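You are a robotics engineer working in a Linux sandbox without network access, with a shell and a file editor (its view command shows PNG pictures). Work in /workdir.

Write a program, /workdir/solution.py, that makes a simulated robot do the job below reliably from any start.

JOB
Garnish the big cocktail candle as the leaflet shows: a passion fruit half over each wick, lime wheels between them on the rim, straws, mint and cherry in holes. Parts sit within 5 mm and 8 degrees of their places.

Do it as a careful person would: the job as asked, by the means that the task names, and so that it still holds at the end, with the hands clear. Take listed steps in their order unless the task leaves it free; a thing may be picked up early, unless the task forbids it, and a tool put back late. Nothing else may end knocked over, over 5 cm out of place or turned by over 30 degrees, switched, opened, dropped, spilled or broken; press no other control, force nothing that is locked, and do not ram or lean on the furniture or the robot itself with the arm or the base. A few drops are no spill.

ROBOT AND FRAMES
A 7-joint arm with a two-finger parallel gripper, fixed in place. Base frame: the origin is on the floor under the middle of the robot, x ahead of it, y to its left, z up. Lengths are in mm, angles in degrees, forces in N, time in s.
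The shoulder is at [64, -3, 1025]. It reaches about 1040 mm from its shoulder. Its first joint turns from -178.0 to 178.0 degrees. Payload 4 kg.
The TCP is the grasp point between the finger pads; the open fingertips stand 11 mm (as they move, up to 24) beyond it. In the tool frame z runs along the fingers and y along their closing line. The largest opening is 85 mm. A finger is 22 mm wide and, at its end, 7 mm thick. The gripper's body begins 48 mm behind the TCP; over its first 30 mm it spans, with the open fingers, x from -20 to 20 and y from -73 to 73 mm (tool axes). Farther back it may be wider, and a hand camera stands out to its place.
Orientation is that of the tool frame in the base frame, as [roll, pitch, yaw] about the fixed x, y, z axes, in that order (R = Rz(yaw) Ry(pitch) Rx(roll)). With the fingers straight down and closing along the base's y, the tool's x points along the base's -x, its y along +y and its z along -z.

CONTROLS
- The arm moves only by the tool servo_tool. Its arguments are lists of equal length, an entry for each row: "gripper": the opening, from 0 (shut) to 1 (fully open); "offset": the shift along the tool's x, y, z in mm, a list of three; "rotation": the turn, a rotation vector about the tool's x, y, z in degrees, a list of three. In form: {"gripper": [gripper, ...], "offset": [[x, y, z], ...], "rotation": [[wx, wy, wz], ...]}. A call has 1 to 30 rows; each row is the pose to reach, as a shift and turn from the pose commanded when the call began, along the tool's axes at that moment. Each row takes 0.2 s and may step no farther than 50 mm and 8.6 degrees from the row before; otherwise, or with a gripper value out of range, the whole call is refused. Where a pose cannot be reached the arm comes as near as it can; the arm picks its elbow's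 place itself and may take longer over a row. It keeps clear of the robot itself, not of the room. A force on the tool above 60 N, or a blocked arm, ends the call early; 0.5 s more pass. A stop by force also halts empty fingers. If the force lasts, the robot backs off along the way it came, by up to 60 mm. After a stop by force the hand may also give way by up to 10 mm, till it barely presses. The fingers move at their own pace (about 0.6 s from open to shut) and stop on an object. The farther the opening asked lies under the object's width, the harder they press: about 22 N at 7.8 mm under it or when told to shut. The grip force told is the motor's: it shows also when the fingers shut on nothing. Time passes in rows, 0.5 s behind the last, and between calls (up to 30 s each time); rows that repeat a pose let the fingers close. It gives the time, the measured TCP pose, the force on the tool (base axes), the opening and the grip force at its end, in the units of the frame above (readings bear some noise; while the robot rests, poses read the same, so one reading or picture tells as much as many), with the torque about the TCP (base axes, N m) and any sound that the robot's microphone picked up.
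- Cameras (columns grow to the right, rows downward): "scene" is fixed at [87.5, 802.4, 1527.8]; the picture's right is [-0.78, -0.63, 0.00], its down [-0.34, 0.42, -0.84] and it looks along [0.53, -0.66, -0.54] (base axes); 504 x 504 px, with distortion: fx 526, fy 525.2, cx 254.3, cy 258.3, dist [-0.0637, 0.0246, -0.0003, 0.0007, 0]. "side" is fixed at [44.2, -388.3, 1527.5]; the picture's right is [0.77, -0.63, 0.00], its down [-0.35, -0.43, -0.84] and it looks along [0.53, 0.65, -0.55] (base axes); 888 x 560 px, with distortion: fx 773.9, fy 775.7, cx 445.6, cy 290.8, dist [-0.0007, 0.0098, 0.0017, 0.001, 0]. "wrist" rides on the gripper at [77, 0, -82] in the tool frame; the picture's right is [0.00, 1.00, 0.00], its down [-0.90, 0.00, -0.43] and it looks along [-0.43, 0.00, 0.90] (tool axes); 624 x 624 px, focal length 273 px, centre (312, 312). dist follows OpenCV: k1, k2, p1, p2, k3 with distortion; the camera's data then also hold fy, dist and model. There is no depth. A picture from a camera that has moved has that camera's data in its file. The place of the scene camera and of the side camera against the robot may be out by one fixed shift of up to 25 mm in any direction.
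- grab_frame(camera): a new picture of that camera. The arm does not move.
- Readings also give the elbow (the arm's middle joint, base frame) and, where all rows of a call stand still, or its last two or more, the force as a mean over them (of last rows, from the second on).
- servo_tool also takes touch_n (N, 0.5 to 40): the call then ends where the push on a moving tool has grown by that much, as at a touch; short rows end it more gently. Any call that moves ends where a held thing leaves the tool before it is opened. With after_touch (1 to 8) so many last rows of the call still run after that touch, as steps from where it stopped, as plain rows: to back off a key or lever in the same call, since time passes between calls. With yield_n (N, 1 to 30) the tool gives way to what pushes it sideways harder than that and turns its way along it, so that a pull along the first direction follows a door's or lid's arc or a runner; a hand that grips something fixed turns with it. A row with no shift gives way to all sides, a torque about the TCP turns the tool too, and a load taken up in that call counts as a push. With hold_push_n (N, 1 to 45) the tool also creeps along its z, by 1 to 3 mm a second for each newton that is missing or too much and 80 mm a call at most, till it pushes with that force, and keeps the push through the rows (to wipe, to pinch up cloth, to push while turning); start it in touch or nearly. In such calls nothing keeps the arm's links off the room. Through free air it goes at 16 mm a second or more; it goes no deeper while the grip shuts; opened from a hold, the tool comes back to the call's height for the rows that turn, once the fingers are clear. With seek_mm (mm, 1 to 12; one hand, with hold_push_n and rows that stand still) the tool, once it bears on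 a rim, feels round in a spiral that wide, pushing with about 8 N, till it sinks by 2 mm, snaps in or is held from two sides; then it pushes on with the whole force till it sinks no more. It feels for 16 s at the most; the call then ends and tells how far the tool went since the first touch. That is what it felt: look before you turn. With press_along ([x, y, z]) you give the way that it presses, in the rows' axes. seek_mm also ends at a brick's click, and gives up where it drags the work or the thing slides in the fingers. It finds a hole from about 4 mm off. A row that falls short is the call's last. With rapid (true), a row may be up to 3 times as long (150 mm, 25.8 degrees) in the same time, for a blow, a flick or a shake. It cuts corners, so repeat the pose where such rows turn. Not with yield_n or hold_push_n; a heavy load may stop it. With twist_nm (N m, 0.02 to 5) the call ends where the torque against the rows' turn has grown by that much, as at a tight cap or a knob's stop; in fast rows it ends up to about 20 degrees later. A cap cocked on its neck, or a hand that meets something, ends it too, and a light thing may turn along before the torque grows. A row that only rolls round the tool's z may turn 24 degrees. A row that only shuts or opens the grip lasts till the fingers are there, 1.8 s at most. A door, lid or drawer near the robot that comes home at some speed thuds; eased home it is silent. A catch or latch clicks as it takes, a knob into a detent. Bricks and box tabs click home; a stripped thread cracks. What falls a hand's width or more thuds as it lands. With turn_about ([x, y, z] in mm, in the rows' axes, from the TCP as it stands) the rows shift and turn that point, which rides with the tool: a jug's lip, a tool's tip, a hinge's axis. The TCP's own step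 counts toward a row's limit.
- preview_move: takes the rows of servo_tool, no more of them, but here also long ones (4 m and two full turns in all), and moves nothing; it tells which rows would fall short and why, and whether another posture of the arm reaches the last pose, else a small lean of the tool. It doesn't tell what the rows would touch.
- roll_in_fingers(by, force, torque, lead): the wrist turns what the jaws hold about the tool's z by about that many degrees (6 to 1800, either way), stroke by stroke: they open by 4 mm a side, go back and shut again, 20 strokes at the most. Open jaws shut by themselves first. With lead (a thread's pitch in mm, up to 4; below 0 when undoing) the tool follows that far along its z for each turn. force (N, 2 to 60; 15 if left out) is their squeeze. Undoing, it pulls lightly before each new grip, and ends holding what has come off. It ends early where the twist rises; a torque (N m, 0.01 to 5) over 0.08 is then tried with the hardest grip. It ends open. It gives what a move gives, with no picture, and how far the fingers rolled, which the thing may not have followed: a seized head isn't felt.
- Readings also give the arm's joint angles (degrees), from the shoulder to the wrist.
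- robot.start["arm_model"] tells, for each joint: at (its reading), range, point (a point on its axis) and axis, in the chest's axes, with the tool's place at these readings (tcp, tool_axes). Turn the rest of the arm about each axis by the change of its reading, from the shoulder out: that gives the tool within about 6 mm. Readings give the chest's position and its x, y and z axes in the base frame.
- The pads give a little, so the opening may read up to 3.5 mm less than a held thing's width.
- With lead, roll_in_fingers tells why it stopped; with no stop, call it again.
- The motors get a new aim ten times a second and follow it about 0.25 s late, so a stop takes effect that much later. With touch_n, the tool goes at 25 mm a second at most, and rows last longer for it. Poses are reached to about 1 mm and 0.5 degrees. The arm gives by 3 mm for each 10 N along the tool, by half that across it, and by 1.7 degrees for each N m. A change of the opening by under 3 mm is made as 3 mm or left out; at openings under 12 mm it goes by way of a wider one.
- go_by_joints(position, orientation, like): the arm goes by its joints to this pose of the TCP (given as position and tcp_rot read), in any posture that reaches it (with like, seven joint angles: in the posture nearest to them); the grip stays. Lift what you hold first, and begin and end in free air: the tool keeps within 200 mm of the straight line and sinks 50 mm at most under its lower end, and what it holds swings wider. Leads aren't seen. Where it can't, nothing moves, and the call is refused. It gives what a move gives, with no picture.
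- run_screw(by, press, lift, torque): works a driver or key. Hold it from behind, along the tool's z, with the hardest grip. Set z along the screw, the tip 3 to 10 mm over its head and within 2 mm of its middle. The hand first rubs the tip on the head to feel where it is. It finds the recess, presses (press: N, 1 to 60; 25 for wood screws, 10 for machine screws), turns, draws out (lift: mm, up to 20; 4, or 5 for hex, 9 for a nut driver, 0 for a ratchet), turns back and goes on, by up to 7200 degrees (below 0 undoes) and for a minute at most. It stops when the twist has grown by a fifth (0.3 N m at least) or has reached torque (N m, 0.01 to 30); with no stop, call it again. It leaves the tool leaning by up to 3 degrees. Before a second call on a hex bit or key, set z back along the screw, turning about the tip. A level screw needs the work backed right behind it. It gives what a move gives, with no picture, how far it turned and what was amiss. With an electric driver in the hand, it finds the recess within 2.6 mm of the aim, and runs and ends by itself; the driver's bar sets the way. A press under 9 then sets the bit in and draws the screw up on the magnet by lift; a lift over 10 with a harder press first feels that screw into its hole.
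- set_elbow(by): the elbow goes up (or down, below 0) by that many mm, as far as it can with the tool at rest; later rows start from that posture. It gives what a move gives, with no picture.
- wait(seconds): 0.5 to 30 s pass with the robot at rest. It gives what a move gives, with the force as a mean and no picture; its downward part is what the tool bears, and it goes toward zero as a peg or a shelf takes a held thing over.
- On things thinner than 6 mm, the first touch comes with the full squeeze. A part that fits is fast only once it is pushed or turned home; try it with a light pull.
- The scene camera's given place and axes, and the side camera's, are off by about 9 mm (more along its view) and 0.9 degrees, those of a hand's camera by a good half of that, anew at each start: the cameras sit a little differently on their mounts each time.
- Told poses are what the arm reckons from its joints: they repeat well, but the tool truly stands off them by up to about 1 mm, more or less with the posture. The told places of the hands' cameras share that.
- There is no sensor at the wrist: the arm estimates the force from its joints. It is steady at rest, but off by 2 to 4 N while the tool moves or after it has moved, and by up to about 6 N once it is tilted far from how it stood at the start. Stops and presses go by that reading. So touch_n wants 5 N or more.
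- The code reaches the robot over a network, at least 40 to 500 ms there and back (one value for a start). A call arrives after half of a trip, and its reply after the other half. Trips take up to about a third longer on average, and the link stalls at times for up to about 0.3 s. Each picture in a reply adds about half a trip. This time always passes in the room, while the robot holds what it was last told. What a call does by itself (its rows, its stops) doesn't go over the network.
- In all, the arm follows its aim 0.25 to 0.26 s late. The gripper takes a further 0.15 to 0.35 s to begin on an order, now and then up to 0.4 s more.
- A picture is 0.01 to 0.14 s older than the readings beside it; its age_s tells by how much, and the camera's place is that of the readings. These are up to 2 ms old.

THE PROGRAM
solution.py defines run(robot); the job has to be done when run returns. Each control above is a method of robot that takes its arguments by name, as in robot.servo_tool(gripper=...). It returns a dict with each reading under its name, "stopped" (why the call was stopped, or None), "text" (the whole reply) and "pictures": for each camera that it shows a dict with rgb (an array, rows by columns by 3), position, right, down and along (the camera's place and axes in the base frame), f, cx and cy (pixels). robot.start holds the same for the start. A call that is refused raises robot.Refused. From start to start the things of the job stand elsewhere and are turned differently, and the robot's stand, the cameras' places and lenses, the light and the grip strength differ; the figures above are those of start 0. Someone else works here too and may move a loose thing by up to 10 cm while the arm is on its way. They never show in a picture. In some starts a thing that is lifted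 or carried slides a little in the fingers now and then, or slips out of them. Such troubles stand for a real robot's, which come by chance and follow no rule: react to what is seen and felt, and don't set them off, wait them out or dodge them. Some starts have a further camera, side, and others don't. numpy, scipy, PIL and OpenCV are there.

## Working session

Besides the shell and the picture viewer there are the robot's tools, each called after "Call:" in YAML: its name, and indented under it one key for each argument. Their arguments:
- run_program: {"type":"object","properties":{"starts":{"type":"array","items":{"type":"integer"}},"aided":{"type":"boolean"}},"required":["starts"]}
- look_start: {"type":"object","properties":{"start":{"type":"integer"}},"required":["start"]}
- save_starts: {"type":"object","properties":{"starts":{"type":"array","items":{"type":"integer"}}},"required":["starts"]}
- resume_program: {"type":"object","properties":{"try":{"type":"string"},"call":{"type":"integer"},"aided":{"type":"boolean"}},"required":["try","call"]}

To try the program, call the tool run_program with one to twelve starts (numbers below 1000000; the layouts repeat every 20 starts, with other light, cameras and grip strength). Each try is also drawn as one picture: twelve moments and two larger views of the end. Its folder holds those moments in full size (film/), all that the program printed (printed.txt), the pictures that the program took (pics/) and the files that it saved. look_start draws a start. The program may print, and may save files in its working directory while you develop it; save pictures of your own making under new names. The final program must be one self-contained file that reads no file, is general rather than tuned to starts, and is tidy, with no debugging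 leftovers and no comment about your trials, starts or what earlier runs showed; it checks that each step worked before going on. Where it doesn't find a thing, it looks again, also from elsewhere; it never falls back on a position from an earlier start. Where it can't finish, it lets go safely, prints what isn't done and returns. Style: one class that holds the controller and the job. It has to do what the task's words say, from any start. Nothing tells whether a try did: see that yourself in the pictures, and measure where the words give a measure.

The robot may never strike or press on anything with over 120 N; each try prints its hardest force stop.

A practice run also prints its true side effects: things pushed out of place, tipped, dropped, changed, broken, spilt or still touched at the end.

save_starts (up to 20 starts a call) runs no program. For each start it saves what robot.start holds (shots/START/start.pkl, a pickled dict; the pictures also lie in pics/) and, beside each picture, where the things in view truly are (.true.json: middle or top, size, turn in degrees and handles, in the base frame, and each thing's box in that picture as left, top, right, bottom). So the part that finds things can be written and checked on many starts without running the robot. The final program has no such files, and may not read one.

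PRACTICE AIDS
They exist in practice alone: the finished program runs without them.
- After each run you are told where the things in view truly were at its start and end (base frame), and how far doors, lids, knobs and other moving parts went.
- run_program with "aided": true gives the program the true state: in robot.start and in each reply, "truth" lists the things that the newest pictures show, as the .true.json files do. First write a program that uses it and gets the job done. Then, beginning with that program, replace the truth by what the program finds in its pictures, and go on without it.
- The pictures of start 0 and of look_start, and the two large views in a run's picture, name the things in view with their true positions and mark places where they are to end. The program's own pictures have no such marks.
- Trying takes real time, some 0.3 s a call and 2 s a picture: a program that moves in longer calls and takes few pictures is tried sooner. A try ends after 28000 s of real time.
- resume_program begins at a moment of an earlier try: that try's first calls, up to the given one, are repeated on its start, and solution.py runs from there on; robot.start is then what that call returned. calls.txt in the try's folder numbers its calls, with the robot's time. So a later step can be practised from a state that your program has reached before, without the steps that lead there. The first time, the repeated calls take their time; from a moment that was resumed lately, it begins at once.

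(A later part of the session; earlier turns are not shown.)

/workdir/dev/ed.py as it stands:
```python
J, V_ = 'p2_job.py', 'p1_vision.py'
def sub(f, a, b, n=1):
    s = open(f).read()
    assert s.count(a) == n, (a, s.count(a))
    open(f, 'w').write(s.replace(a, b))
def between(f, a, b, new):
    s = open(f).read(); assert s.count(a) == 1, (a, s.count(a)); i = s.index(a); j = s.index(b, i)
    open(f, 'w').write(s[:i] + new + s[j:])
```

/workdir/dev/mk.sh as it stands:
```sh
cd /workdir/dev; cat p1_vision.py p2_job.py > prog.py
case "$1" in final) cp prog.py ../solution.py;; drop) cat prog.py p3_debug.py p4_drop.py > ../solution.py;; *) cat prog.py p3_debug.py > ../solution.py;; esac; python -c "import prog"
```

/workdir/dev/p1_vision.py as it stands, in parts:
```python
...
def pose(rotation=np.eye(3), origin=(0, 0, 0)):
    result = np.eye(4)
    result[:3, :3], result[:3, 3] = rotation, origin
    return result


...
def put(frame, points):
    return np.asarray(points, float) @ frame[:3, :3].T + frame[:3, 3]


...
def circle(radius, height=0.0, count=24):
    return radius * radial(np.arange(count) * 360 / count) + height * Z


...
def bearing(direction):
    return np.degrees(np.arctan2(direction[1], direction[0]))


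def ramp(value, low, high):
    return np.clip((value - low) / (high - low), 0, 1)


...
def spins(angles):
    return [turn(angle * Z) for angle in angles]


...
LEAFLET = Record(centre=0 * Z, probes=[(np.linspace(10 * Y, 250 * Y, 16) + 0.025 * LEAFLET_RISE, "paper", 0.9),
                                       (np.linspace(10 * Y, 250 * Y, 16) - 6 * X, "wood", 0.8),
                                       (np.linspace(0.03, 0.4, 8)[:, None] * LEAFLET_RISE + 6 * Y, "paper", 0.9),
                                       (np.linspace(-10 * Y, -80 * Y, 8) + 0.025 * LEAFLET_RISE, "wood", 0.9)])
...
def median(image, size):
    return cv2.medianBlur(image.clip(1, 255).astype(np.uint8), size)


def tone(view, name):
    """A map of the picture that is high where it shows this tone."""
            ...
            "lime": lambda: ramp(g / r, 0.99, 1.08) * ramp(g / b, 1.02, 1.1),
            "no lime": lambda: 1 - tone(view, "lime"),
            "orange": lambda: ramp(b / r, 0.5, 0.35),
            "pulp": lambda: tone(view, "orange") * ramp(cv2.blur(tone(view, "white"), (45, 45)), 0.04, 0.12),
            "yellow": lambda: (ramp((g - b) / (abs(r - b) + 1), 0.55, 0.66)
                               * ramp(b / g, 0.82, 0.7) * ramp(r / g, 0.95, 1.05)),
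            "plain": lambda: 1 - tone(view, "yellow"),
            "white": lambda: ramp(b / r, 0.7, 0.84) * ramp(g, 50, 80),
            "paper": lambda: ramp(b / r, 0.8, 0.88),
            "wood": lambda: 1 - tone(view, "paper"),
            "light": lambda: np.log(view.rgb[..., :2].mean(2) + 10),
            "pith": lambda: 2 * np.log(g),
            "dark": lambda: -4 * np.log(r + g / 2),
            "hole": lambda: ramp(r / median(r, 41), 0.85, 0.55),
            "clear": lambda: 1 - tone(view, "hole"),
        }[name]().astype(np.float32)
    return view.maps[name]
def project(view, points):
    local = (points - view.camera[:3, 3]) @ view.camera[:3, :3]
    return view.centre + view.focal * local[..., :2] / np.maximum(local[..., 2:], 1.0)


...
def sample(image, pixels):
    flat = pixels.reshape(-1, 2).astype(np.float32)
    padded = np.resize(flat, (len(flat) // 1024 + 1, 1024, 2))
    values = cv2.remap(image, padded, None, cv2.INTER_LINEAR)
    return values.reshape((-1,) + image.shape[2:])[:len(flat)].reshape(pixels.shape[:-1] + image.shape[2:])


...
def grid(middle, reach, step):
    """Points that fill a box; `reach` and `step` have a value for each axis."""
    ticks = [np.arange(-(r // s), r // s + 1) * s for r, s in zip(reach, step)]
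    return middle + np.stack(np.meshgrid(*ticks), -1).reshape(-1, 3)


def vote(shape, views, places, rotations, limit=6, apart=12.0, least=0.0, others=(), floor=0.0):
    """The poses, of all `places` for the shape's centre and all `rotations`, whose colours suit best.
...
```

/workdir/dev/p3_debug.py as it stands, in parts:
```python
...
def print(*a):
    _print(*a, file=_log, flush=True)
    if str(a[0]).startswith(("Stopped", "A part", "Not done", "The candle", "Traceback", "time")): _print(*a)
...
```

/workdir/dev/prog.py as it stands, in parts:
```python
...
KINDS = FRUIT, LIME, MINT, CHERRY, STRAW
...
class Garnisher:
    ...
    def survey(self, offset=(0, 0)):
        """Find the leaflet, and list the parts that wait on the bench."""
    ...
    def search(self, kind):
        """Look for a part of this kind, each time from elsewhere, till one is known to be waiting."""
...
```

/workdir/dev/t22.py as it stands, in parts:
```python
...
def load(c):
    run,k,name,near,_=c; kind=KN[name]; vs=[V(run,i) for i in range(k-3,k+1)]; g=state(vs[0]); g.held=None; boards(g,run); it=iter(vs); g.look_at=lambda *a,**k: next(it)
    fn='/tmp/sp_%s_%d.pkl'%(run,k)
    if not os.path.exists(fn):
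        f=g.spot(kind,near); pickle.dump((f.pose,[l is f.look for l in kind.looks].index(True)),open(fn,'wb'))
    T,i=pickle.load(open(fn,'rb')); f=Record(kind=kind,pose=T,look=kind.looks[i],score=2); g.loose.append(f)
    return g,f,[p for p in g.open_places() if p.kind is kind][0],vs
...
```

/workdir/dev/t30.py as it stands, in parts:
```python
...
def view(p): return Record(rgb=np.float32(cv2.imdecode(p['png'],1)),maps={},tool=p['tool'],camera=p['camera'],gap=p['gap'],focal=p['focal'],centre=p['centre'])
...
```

```bash
cd /workdir/dev; grep -h "^survey" ../runs/024_start318/log.txt ../runs/024_start73/log.txt | sed 's/ .*leaflet/ leaflet/'; grep -h "^survey\|^cal" ../runs/024_start318/log.txt | cut -c1-80; cat > t38.py <<'E'
from t30 import *
import re
def work(d):
    m=re.search(r'^survey v(\d+)',open(d+'/log.txt').read(),re.M)
    if not m: return None
    k=int(m.group(1)); P=[pickle.load(open(d+'/v%03d.pkl'%j,'rb')) for j in range(k-3,k+1)]; V=[view(p) for p in P]; p=P[-1]
    corners=grid(np.append(p['candle'][:2,3]+[150,0],p['bench']),(120,250,0),(4,4,1))
    f=vote(LEAFLET,V,corners,spins(range(-12,13,3)),limit=1)
    T=[t for q in P for t in q['truth'] or [] if t['name'].startswith('garn')]
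    return '%s %s true %s candle %s'%(d[14:],f and ('%.2f'%f[0].score,f[0].pose[:2,3].round(),round(bearing(f[0].pose[:3,0]))),T and (np.array(T[0]['centre'][:2])-[96.5,210],T[0]['yaw']),p['candle'][:2,3].round())
if __name__=='__main__':
    D=[d for d in sorted(glob.glob('/workdir/runs/0[12]*')) if glob.glob(d+'/log.txt') and d[14:17]>='011']
    print('\n'.join(filter(None,Pool(2).map(work,D))))
E
python t38.py
```

```text
survey leaflet None [array([613.5,   5. ])]
survey leaflet None [array([713.5,   5. ])]
survey leaflet None [array([713.5,   5. ])]
survey leaflet None [array([713.5,   5. ])]
survey leaflet None [array([713.5,   5. ])]
survey leaflet None [array([713.5,   5. ])]
survey leaflet None [array([713.5,   5. ])]
cal v8 [ 1.5 -1.9 14.8] [-0.3 -0.2  0.3] [475.8 -30.7 977.8] 174.7 [([475.0, -31
survey v12 4.7s pa 0.93 [415 277] | pa 0.92 [482 277] | pa 0.91 [548 277] | li 0
011_start18 ('0.92', array([617.,   0.]), 0) true (array([613.5,   5. ]), -90.0) candle [475. -32.]
011_start19 ('0.95', array([714., -42.]), 0) true (array([713.5, -45. ]), -90.0) candle [584. -50.]
011_start20 ('0.99', array([666., 154.]), 0) true (array([663.5, 155. ]), -90.0) candle [512. 178.]
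011_start21 ('0.86', array([768.,   1.]), 0) true (array([763.5,   5. ]), -90.0) candle [622. -47.]
011_start22 ('0.90', array([620.,  99.]), 0) true (array([613.5, 105. ]), -90.0) candle [482. 107.]
011_start23 ('0.95', array([615.,  57.]), 0) true (array([613.5,  55. ]), -90.0) candle [469.  41.]
011_start24 ('0.97', array([561., -43.]), 0) true (array([563.5, -45. ]), -90.0) candle [411. -51.]
011_start26 ('0.91', array([563.,   8.]), 0) true (array([563.5,   5. ]), -90.0) candle [437.   8.]
011_start27 ('0.93', array([716.,  57.]), 0) true (array([713.5,  55. ]), -90.0) candle [586.  33.]
011_start28 ('0.83', array([621., -55.]), 3) true (array([613.5, -45. ]), -90.0) candle [499. -51.]
011_start29 ('0.95', array([662., 105.]), 0) true (array([663.5, 105. ]), -90.0) candle [520. 101.]
011_start30 ('0.98', array([615.,   6.]), 0) true (array([613.5,   5. ]), -90.0) candle [453.  30.]
012_start20 ('0.99', array([665., 154.]), 0) true (array([663.5, 155. ]), -90.0) candle [511. 178.]
012_start26 ('0.91', array([563.,   4.]), 0) true (array([563.5,   5. ]), -90.0) candle [437.   8.]
012_start31 ('0.95', array([614.,  12.]), 0) true (array([613.5,   5. ]), -90.0) candle [476.  28.]
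012_start32 ('0.95', array([730.,   0.]), 0) true (array([725.5,   5. ]), -90.0) candle [576. -16.]
012_start33 ('0.99', array([713.,   6.]), 0) true (array([713.5,   5. ]), -90.0) candle [555.  14.]
012_start34 ('0.95', array([718., 101.]), 0) true (array([713.5, 105. ]), -90.0) candle [568.  77.]
014_start40 ('0.84', array([668., 149.]), 0) true (array([663.5, 155. ]), -90.0) candle [494. 105.]
014_start43 ('0.92', array([615.,  53.]), 0) true (array([613.5,  55. ]), -90.0) candle [469.  41.]
015_start41 ('0.88', array([764.,  -2.]), 0) true (array([763.5,   5. ]), -90.0) candle [622. -46.]
015_start45 ('0.76', array([767.,  49.]), 0) true (array([763.5,  55. ]), -90.0) candle [613. -35.]
015_start48 ('0.93', array([621., -51.]), 3) true (array([613.5, -45. ]), -90.0) candle [499. -51.]
015_start52 ('0.95', array([726.,   4.]), 0) true (array([725.5,   5. ]), -90.0) candle [576. -16.]
018_start42 ('0.91', array([615., 108.]), 0) true (array([613.5, 105. ]), -90.0) candle [481. 108.]
018_start44 ('0.96', array([565., -47.]), 0) true (array([563.5, -45. ]), -90.0) candle [411. -51.]
018_start46 ('0.94', array([563.,   3.]), 0) true (array([563.5,   5. ]), -90.0) candle [437.   7.]
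018_start49 ('0.97', array([661., 105.]), 0) true (array([663.5, 105. ]), -90.0) candle [519. 101.]
019_start50 ('0.99', array([611.,   2.]), 0) true (array([613.5,   5. ]), -90.0) candle [453.  30.]
019_start51 ('0.95', array([613.,  12.]), 0) true (array([613.5,   5. ]), -90.0) candle [475.  28.]
019_start53 ('0.99', array([713.,   6.]), 0) true (array([713.5,   5. ]), -90.0) candle [555.  14.]
019_start54 ('0.92', array([718., 100.]), 0) true (array([713.5, 105. ]), -90.0) candle [568.  76.]
019_start55 ('0.97', array([664., -48.]), 0) true (array([663.5, -45. ]), -90.0) candle [530. -52.]
019_start56 ('0.97', array([562.,   6.]), 0) true (array([563.5,   5. ]), -90.0) candle [428.   2.]
020_start57 ('0.81', array([620., 100.]), 0) true (array([613.5, 105. ]), -90.0) candle [498.  72.]
020_start58 ('0.92', array([613.,   5.]), 0) true (array([613.5,   5. ]), -90.0) candle [475. -31.]
020_start59 ('0.95', array([714., -41.]), 0) true (array([713.5, -45. ]), -90.0) candle [584. -49.]
020_start60 ('0.97', array([665., 158.]), 0) true (array([663.5, 155. ]), -90.0) candle [511. 178.]
020_start61 ('0.87', array([765.,   2.]), 0) true (array([763.5,   5. ]), -90.0) candle [623. -46.]
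020_start62 ('0.93', array([611., 103.]), 0) true (array([613.5, 105. ]), -90.0) candle [481. 107.]
020_start63 ('0.95', array([615.,  53.]), 0) true (array([613.5,  55. ]), -90.0) candle [469.  41.]
020_start64 ('0.97', array([565., -48.]), 0) true (array([563.5, -45. ]), -90.0) candle [411. -52.]
020_start65 ('0.92', array([772.,  48.]), 3) true (array([763.5,  55. ]), -90.0) candle [646.  28.]
020_start66 ('0.55', array([583.,  -4.]), 6) true (array([563.5,   5. ]), -90.0) candle [437.   8.]
020_start67 ('0.85', array([716.,  50.]), 0) true (array([713.5,  55. ]), -90.0) candle [586.  34.]
020_start68 ('0.90', array([618., -51.]), 0) true (array([613.5, -45. ]), -90.0) candle [500. -51.]
022_start207 ('0.96', array([716.,  49.]), 0) true (array([713.5,  55. ]), -90.0) candle [586.  33.]
022_start215 ('0.89', array([672., -52.]), 3) true (array([663.5, -45. ]), -90.0) candle [530. -52.]
024_start215 ('0.85', array([672., -52.]), 3) true (array([663.5, -45. ]), -90.0) candle [530. -52.]
024_start318 ('0.48', array([610., 213.]), -3) true (array([613.5,   5. ]), -90.0) candle [476. -31.]
024_start324 ('0.73', array([567., -34.]), 0) true (array([563.5, -45. ]), -90.0) candle [481. -42.]
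024_start69 ('0.97', array([667., 105.]), 0) true (array([663.5, 105. ]), -90.0) candle [521. 101.]
024_start70 ('0.99', array([615.,   1.]), 0) true (array([613.5,   5. ]), -90.0) candle [453.  29.]
024_start71 ('0.96', array([613.,  11.]), 0) true (array([613.5,   5. ]), -90.0) candle [475.  27.]
024_start72 ('0.95', array([730.,   1.]), 0) true (array([725.5,   5. ]), -90.0) candle [576. -15.]
024_start73 ('0.37', array([740.,  -3.]), 12) true (array([713.5,   5. ]), -90.0) candle [594. -63.]
```

```bash
cd /workdir/dev; cat > t39.py <<'E'
from t30 import *
import re
rows=[]
for d in ('024_start73','024_start318','020_start66'):
    d='/workdir/runs/'+d
    k=int(re.search(r'^survey v(\d+)',open(d+'/log.txt').read(),re.M).group(1)); P=[pickle.load(open(d+'/v%03d.pkl'%j,'rb')) for j in (k-2,k-1)]
    r=[]
    for p in P:
        v=view(p); T=[t for t in p['truth'] if t['name'].startswith('garn')][0]; f=pose(origin=[*(np.array(T['centre'][:2])-[96.5,210]),p['bench']])
        im=v.rgb.astype(np.uint8)[:,:,::-1].copy()
        for pts,n,_ in LEAFLET.probes:
            px=project(v,put(f,pts)); c=sample(cv2.GaussianBlur(v.rgb,(0,0),0.7)+6,px); print(d[14:],n,np.round(np.percentile(c[:,2]/c[:,0],[10,50,90]),2),end=' | ')
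            for u in px: cv2.circle(im,tuple(int(a) for a in u),1,(255,0,0) if n=='paper' else (0,0,255),-1)
        print()
        r+=[im[200:600,100:520],cv2.cvtColor((tone(v,'paper')*255).astype(np.uint8),cv2.COLOR_GRAY2BGR)[200:600,100:520]]
    rows.append(np.hstack(r))
cv2.imwrite('a.png',np.vstack(rows))
E
python t39.py
```

```text
Traceback (most recent call last):
  File "/workdir/dev/t39.py", line 9, in <module>
    v=view(p); T=[t for t in p['truth'] if t['name'].startswith('garn')][0]; f=pose(origin=[*(np.array(T['centre'][:2])-[96.5,210]),p['bench']])
                 ~~~~~~~~~~~~~~~~~~~~~~~~~~~~~~~~~~~~~~~~~~~~~~~~~~~~~~~^^^
IndexError: list index out of range
```

View /workdir/dev/a.png

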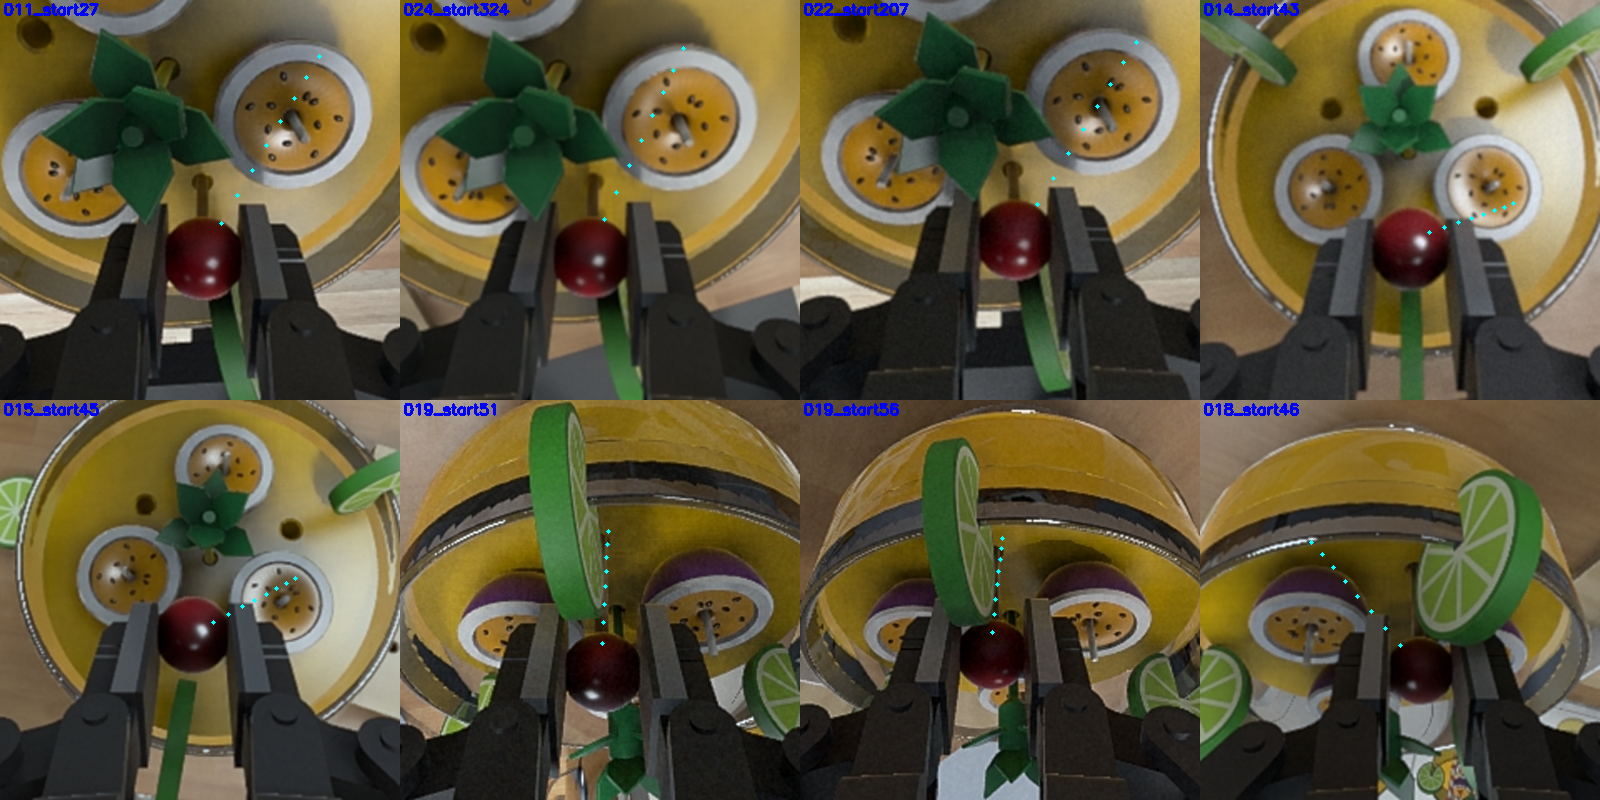

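```bash
cd /workdir/dev; sed -i "s/T=\[t for t in p\['truth'\] if t\['name'\].startswith('garn')\]\[0\]/T=[t for j in range(k-3,k+1) for t in pickle.load(open(d+'\/v%03d.pkl'%j,'rb'))['truth'] if t['name'].startswith('garn')][0]/" t39.py; python t39.py
```

```text
024_start73 paper [1.04 1.05 1.06] | 024_start73 wood [0.61 0.64 0.68] | 024_start73 paper [1.04 1.05 1.05] | 024_start73 wood [0.76 0.78 0.81] | 
024_start73 paper [1.04 1.04 1.05] | 024_start73 wood [0.62 0.67 0.76] | 024_start73 paper [1.05 1.05 1.06] | 024_start73 wood [0.86 0.89 0.94] | 
024_start318 paper [1.09 1.1  1.11] | 024_start318 wood [0.66 0.69 0.74] | 024_start318 paper [1.15 1.16 1.17] | 024_start318 wood [0.82 0.83 0.84] | 
024_start318 paper [1.06 1.09 1.09] | 024_start318 wood [0.68 0.72 0.86] | 024_start318 paper [1.14 1.16 1.17] | 024_start318 wood [0.91 0.93 0.96] | 
020_start66 paper [1.   1.01 1.03] | 020_start66 wood [0.61 0.64 0.76] | 020_start66 paper [1.   1.02 1.03] | 020_start66 wood [0.77 0.78 0.79] | 
020_start66 paper [1.   1.01 1.01] | 020_start66 wood [0.63 0.69 0.92] | 020_start66 paper [1.   1.03 1.03] | 020_start66 wood [0.84 0.86 0.89] | 
```

View /workdir/dev/a.png

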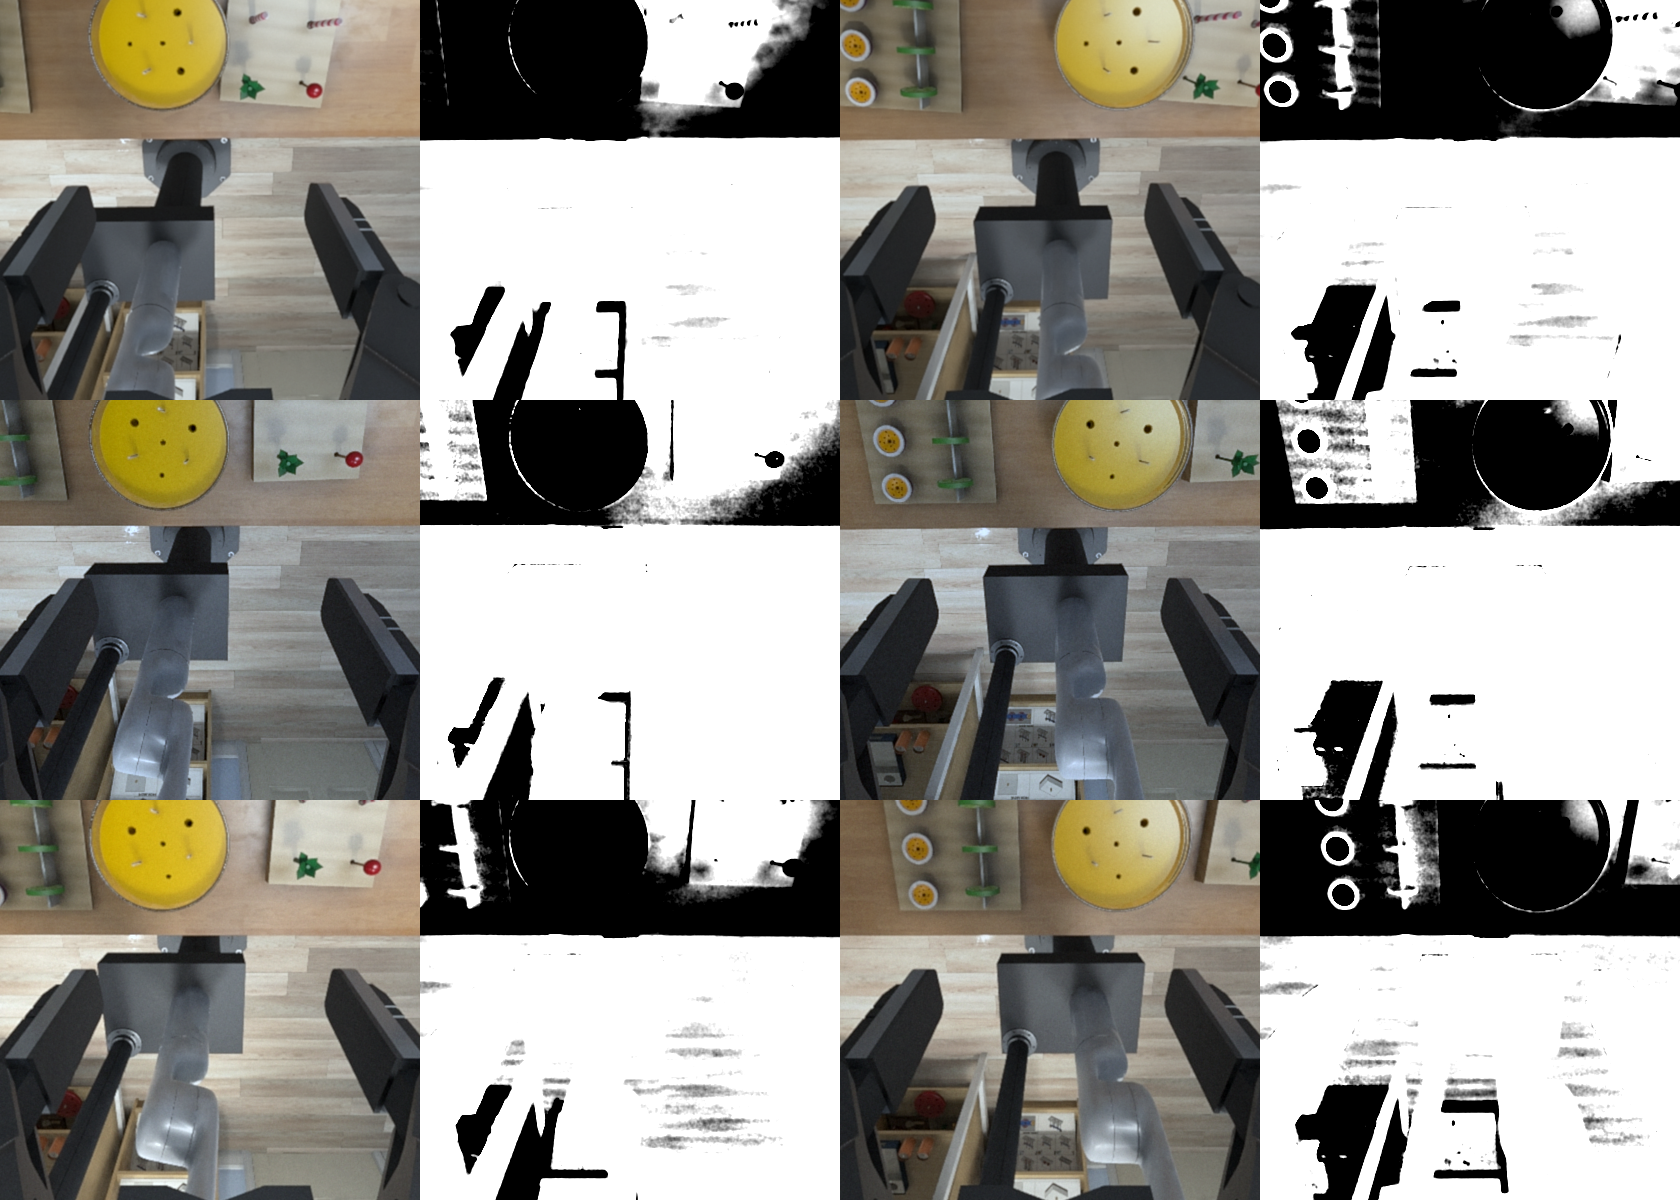

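```bash
cd /workdir/dev; cat > t40.py <<'E'
from t30 import *
import re
def work(d):
    m=re.search(r'^survey v(\d+)',open(d+'/log.txt').read(),re.M)
    if not m: return None
    k=int(m.group(1)); P=[pickle.load(open(d+'/v%03d.pkl'%j,'rb')) for j in range(k-3,k+1)]
    T=[t for q in P for t in q['truth'] or [] if t['name'].startswith('garn')]
    if not T: return None
    f=pose(origin=[*(np.array(T[0]['centre'][:2])-[96.5,210]),P[0]['bench']]); o=[]
    for p in P:
        v=view(p); g=cv2.GaussianBlur(v.rgb,(0,0),0.7)+6; r=[]
        for pts,n,_ in LEAFLET.probes:
            c=sample(g,project(v,put(f,pts))); r.append([np.median(c[:,2]/c[:,0]),np.median(c[:,1]/c[:,0])])
        o.append(r)
    o=np.array(o)
    return (o[:,[0,2],0].min(),o[:,[1,3],0].max(),o[:,[0,2],1].min(),o[:,[1,3],1].max(),d[14:])
if __name__=='__main__':
    D=[d for d in sorted(glob.glob('/workdir/runs/0*')) if glob.glob(d+'/log.txt') and d[14:17]>='009']
    for r in sorted(filter(None,Pool(2).map(work,D))): print('b/r paper %.2f wood %.2f  g/r paper %.2f wood %.2f %s'%r)
E
python t40.py | awk 'NR%2==1 || NR>60'
```

```text
b/r paper 0.89 wood 0.82  g/r paper 0.95 wood 0.91 009_start8
b/r paper nan wood 0.81  g/r paper nan wood 0.91 010_start12
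b/r paper 0.58 wood 0.80  g/r paper 0.80 wood 0.90 010_start14
b/r paper nan wood 0.72  g/r paper nan wood 0.85 009_start10
b/r paper nan wood 0.79  g/r paper nan wood 0.89 009_start13
b/r paper 0.57 wood 0.86  g/r paper 0.80 wood 0.93 010_start17
b/r paper 0.90 wood 0.86  g/r paper 0.96 wood 0.93 009_start5
b/r paper 0.93 wood 0.97  g/r paper 0.99 wood 1.00 010_start15
b/r paper nan wood nan  g/r paper nan wood nan 011_start18
b/r paper nan wood nan  g/r paper nan wood nan 011_start20
b/r paper nan wood nan  g/r paper nan wood nan 011_start22
b/r paper nan wood nan  g/r paper nan wood nan 011_start24
b/r paper nan wood nan  g/r paper nan wood nan 011_start27
b/r paper nan wood nan  g/r paper nan wood nan 011_start29
b/r paper nan wood nan  g/r paper nan wood nan 012_start20
b/r paper nan wood nan  g/r paper nan wood nan 012_start31
b/r paper nan wood nan  g/r paper nan wood nan 012_start33
b/r paper nan wood nan  g/r paper nan wood nan 014_start40
b/r paper nan wood nan  g/r paper nan wood nan 015_start41
b/r paper nan wood nan  g/r paper nan wood nan 015_start48
b/r paper nan wood nan  g/r paper nan wood nan 018_start42
b/r paper nan wood nan  g/r paper nan wood nan 018_start46
b/r paper nan wood nan  g/r paper nan wood nan 019_start50
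b/r paper nan wood nan  g/r paper nan wood nan 019_start53
b/r paper nan wood nan  g/r paper nan wood nan 019_start55
b/r paper nan wood nan  g/r paper nan wood nan 020_start57
b/r paper nan wood nan  g/r paper nan wood nan 020_start59
b/r paper nan wood nan  g/r paper nan wood nan 020_start61
b/r paper nan wood nan  g/r paper nan wood nan 020_start63
b/r paper nan wood nan  g/r paper nan wood nan 020_start65
b/r paper nan wood nan  g/r paper nan wood nan 020_start67
b/r paper nan wood nan  g/r paper nan wood nan 020_start68
b/r paper nan wood nan  g/r paper nan wood nan 022_start207
b/r paper nan wood nan  g/r paper nan wood nan 022_start215
b/r paper nan wood nan  g/r paper nan wood nan 024_start215
b/r paper nan wood nan  g/r paper nan wood nan 024_start318
b/r paper nan wood nan  g/r paper nan wood nan 024_start324
b/r paper nan wood nan  g/r paper nan wood nan 024_start69
b/r paper nan wood nan  g/r paper nan wood nan 024_start70
b/r paper nan wood nan  g/r paper nan wood nan 024_start71
b/r paper nan wood nan  g/r paper nan wood nan 024_start72
b/r paper nan wood nan  g/r paper nan wood nan 024_start73/workdir/dev/t40.py:13: RuntimeWarning: invalid value encountered in divide
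  c=sample(g,project(v,put(f,pts))); r.append([np.median(c[:,2]/c[:,0]),np.median(c[:,1]/c[:,0])])
/workdir/dev/t40.py:13: RuntimeWarning: invalid value encountered in divide
  c=sample(g,project(v,put(f,pts))); r.append([np.median(c[:,2]/c[:,0]),np.median(c[:,1]/c[:,0])])
```

```bash
cd /workdir/dev; cat > t41.py <<'E'
from t30 import *
import re
VAR=[(0.8,0.88),(0.84,0.94),(0.87,0.97),(0.8,1.0),(0.9,1.0)]
def work(d):
    m=re.search(r'^survey v(\d+)',open(d+'/log.txt').read(),re.M)
    if not m: return None
    k=int(m.group(1)); P=[pickle.load(open(d+'/v%03d.pkl'%j,'rb')) for j in range(k-3,k+1)]; V=[view(p) for p in P]; p=P[-1]
    T=[t for q in P for t in q['truth'] or [] if t['name'].startswith('garn')]
    if not T: return None
    t=np.array(T[0]['centre'][:2])-[96.5,210]
    corners=grid(np.append(p['candle'][:2,3]+[150,0],p['bench']),(120,250,0),(4,4,1)); o=[]
    for lo,hi in VAR:
        for v in V:
            r,g,b=cv2.split(cv2.GaussianBlur(v.rgb,(0,0),0.7)+6); v.maps={'paper':ramp(b/r,lo,hi).astype(np.float32)}
        f=vote(LEAFLET,V,corners,spins(range(-12,13,3)),limit=1)
        o.append((f[0].score,np.linalg.norm(f[0].pose[:2,3]-t)) if f else (0,999))
    return d[14:],np.array(o)
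if __name__=='__main__':
    D=[d for d in sorted(glob.glob('/workdir/runs/0[12]*')) if glob.glob(d+'/log.txt') and d[14:17]>='011']
    R=list(filter(None,Pool(2).map(work,D)))
    A=np.array([r[1] for r in R])
    for i,v in enumerate(VAR): print(v,'lowest scores',np.sort(A[:,i,0])[:6].round(2),'largest errors',np.sort(A[:,i,1])[-6:].round())
E
python t41.py
```

```text
(0.8, 0.88) lowest scores [0.37 0.48 0.55 0.73 0.76 0.81] largest errors [ 11.  11.  12.  22.  28. 208.]
(0.84, 0.94) lowest scores [0.48 0.54 0.59 0.59 0.66 0.71] largest errors [ 10.  11.  11.  11.  17. 204.]
(0.87, 0.97) lowest scores [0.21 0.26 0.27 0.33 0.34 0.35] largest errors [17. 17. 17. 23. 28. 29.]
(0.8, 1.0) lowest scores [0.36 0.38 0.39 0.42 0.43 0.43] largest errors [13. 14. 14. 15. 16. 17.]
(0.9, 1.0) lowest scores [0. 0. 0. 0. 0. 0.] largest errors [999. 999. 999. 999. 999. 999.]
```

```bash
cd /workdir/dev; sed -i "s/^VAR=.*/VAR=[(31,0,0.03),(61,0,0.03),(61,-0.02,0.03),(101,-0.02,0.03),(101,0,0.05),(151,0,0.05)]/; s/for lo,hi in VAR/for n,lo,hi in VAR/; s/ramp(b\/r,lo,hi)/(ramp(b\/r,0.8,0.88)*ramp(b\/r-cv2.blur(b\/r,(n,n)),lo,hi))/" t41.py; python t41.py
```

```text
(31, 0, 0.03) lowest scores [0.64 0.68 0.71 0.76 0.76 0.78] largest errors [11. 11. 11. 11. 12. 12.]
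(61, 0, 0.03) lowest scores [0.69 0.73 0.75 0.84 0.86 0.86] largest errors [ 8.  9. 10. 11. 11. 12.]
(61, -0.02, 0.03) lowest scores [0.62 0.73 0.75 0.84 0.84 0.86] largest errors [ 8.  8. 10. 11. 11. 12.]
(101, -0.02, 0.03) lowest scores [0.42 0.6  0.72 0.73 0.76 0.81] largest errors [11. 11. 12. 15. 22. 24.]
(101, 0, 0.05) lowest scores [0.49 0.7  0.73 0.76 0.81 0.83] largest errors [10. 11. 11. 11. 12. 17.]
(151, 0, 0.05) lowest scores [0.41 0.51 0.59 0.73 0.76 0.81] largest errors [ 11.  11.  12.  22.  28. 204.]
```

```bash
cd /workdir/dev; python - <<'E'
from ed import *
sub(V_,'''"paper": lambda: ramp(b / r, 0.8, 0.88),''','''"paper": lambda: ramp(b / r, 0.8, 0.88) * ramp(b / r - cv2.blur(b / r, (61, 61)), 0, 0.03),''')
E
cat p1_vision.py p2_job.py > prog.py
cat > t42.py <<'E'
from t30 import *
import re
def work(d):
    m=re.search(r'^survey v(\d+)',open(d+'/log.txt').read(),re.M)
    if not m: return None
    k=int(m.group(1)); P=[pickle.load(open(d+'/v%03d.pkl'%j,'rb')) for j in range(k-3,k+1)]; V=[view(p) for p in P]; p=P[-1]
    g=Garnisher.__new__(Garnisher); g.candle=p['candle']; g.bench=p['bench']; g.leaflet=None; g.seated=[]; g.held=None; g.loose=[]
    it=iter(V); g.look_at=lambda *a,**k: next(it)
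    votes=[]; ov=prog.vote
    def vv(shape,*a,**k):
        r=ov(shape,*a,**k); votes.append([x.score for x in r]); return r
    prog.vote=vv; g.survey(); prog.vote=ov
    o=[]
    for kind,n,v in zip(KINDS,(3,3,1,1,2),votes[1:]):
        v=v+[0]*5; L=[q.score for q in g.loose if q.kind is kind]+[0]*3
        o.append((v[n-1],v[n],L[n-1]))
    return d[14:],np.array(o)
if __name__=='__main__':
    D=[d for d in sorted(glob.glob('/workdir/runs/0[12]*')) if glob.glob(d+'/log.txt') and d[14:17]>='011']
    R=list(filter(None,Pool(2).map(work,D)))
    A=np.array([r[1] for r in R])
    for i,k in enumerate(KINDS): print(k.name[:6],'vote low',np.sort(A[:,i,0])[:5].round(2),R[A[:,i,0].argmin()][0],'next high',np.sort(A[:,i,1])[-4:].round(2),'final low',np.sort(A[:,i,2])[:5].round(2),R[A[:,i,2].argmin()][0])
E
python t42.py
for k in "passion" "lime" "mint" "cherry" "straw"; do echo -n "$k examine: "; grep -h "^examine.*$k" ../runs/01[1289]*/log.txt ../runs/02*/log.txt | grep -o " 0\.[0-9][0-9] err" | sort | head -8 | tr -d 'err\n'; echo; done
for k in pa li mi ch st; do echo -n "$k sits: "; grep -h "sits v[0-9]* True $k" ../runs/01[1289]*/log.txt ../runs/02*/log.txt | awk '{print $5}' | sort | head -10 | tr '\n' ' '; echo -n " | false: ";  grep -h "sits v[0-9]* False $k" ../runs/011*/log.txt ../runs/02*/log.txt | awk '{print $5"/"$6"/"$7}' | tr '\n' ' '; echo; done
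```

```text
passio vote low [0.85 0.87 0.89 0.89 0.9 ] 011_start21 next high [0.3  0.31 0.32 0.48] final low [0.77 0.77 0.78 0.8  0.82] 011_start21
lime w vote low [0.78 0.78 0.79 0.79 0.79] 020_start64 next high [0.57 0.58 0.58 0.59] final low [0.59 0.62 0.63 0.64 0.68] 011_start20
mint s vote low [0.75 0.76 0.77 0.77 0.78] 011_start19 next high [0.48 0.48 0.48 0.48] final low [0.48 0.51 0.54 0.57 0.58] 011_start19
cherry vote low [0.79 0.83 0.83 0.84 0.85] 018_start44 next high [0.19 0.2  0.2  0.21] final low [0.7  0.75 0.76 0.77 0.77] 018_start44
straw vote low [0.84 0.84 0.87 0.89 0.9 ] 011_start21 next high [0.69 0.69 0.7  0.73] final low [0.54 0.61 0.61 0.63 0.64] 024_start73
passion examine:  0.42  0.51  0.54  0.75  0.76  0.77  0.77  0.77 
lime examine:  0.23  0.25  0.77  0.78  0.79  0.79  0.80  0.82 
mint examine:  0.68  0.69  0.69  0.71  0.71  0.76  0.76  0.79 
cherry examine:  0.65  0.65  0.65  0.67  0.67  0.73  0.74  0.74 
straw examine:  0.62  0.71  0.72  0.73  0.74  0.75  0.75  0.76 
pa sits: 0.65 0.66 0.68 0.69 0.70 0.71 0.71 0.71 0.72 0.72  | false: 0.78/1.1/8.8 
li sits: 0.56 0.61 0.64 0.68 0.69 0.69 0.69 0.70 0.70 0.70  | false: 
mi sits: 0.70 0.71 0.72 0.72 0.73 0.73 0.73 0.73 0.73 0.73  | false: 
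ch sits: 0.66 0.70 0.72 0.76 0.77 0.77 0.79 0.79 0.80 0.81  | false: 0.13/1.6/0.0 0.14/3.1/0.2 
st sits: 0.69 0.71 0.73 0.75 0.75 0.76 0.76 0.76 0.76 0.76  | false: 
```

```bash
cd /workdir/dev; sh mk.sh
```

```text
(no output)
```

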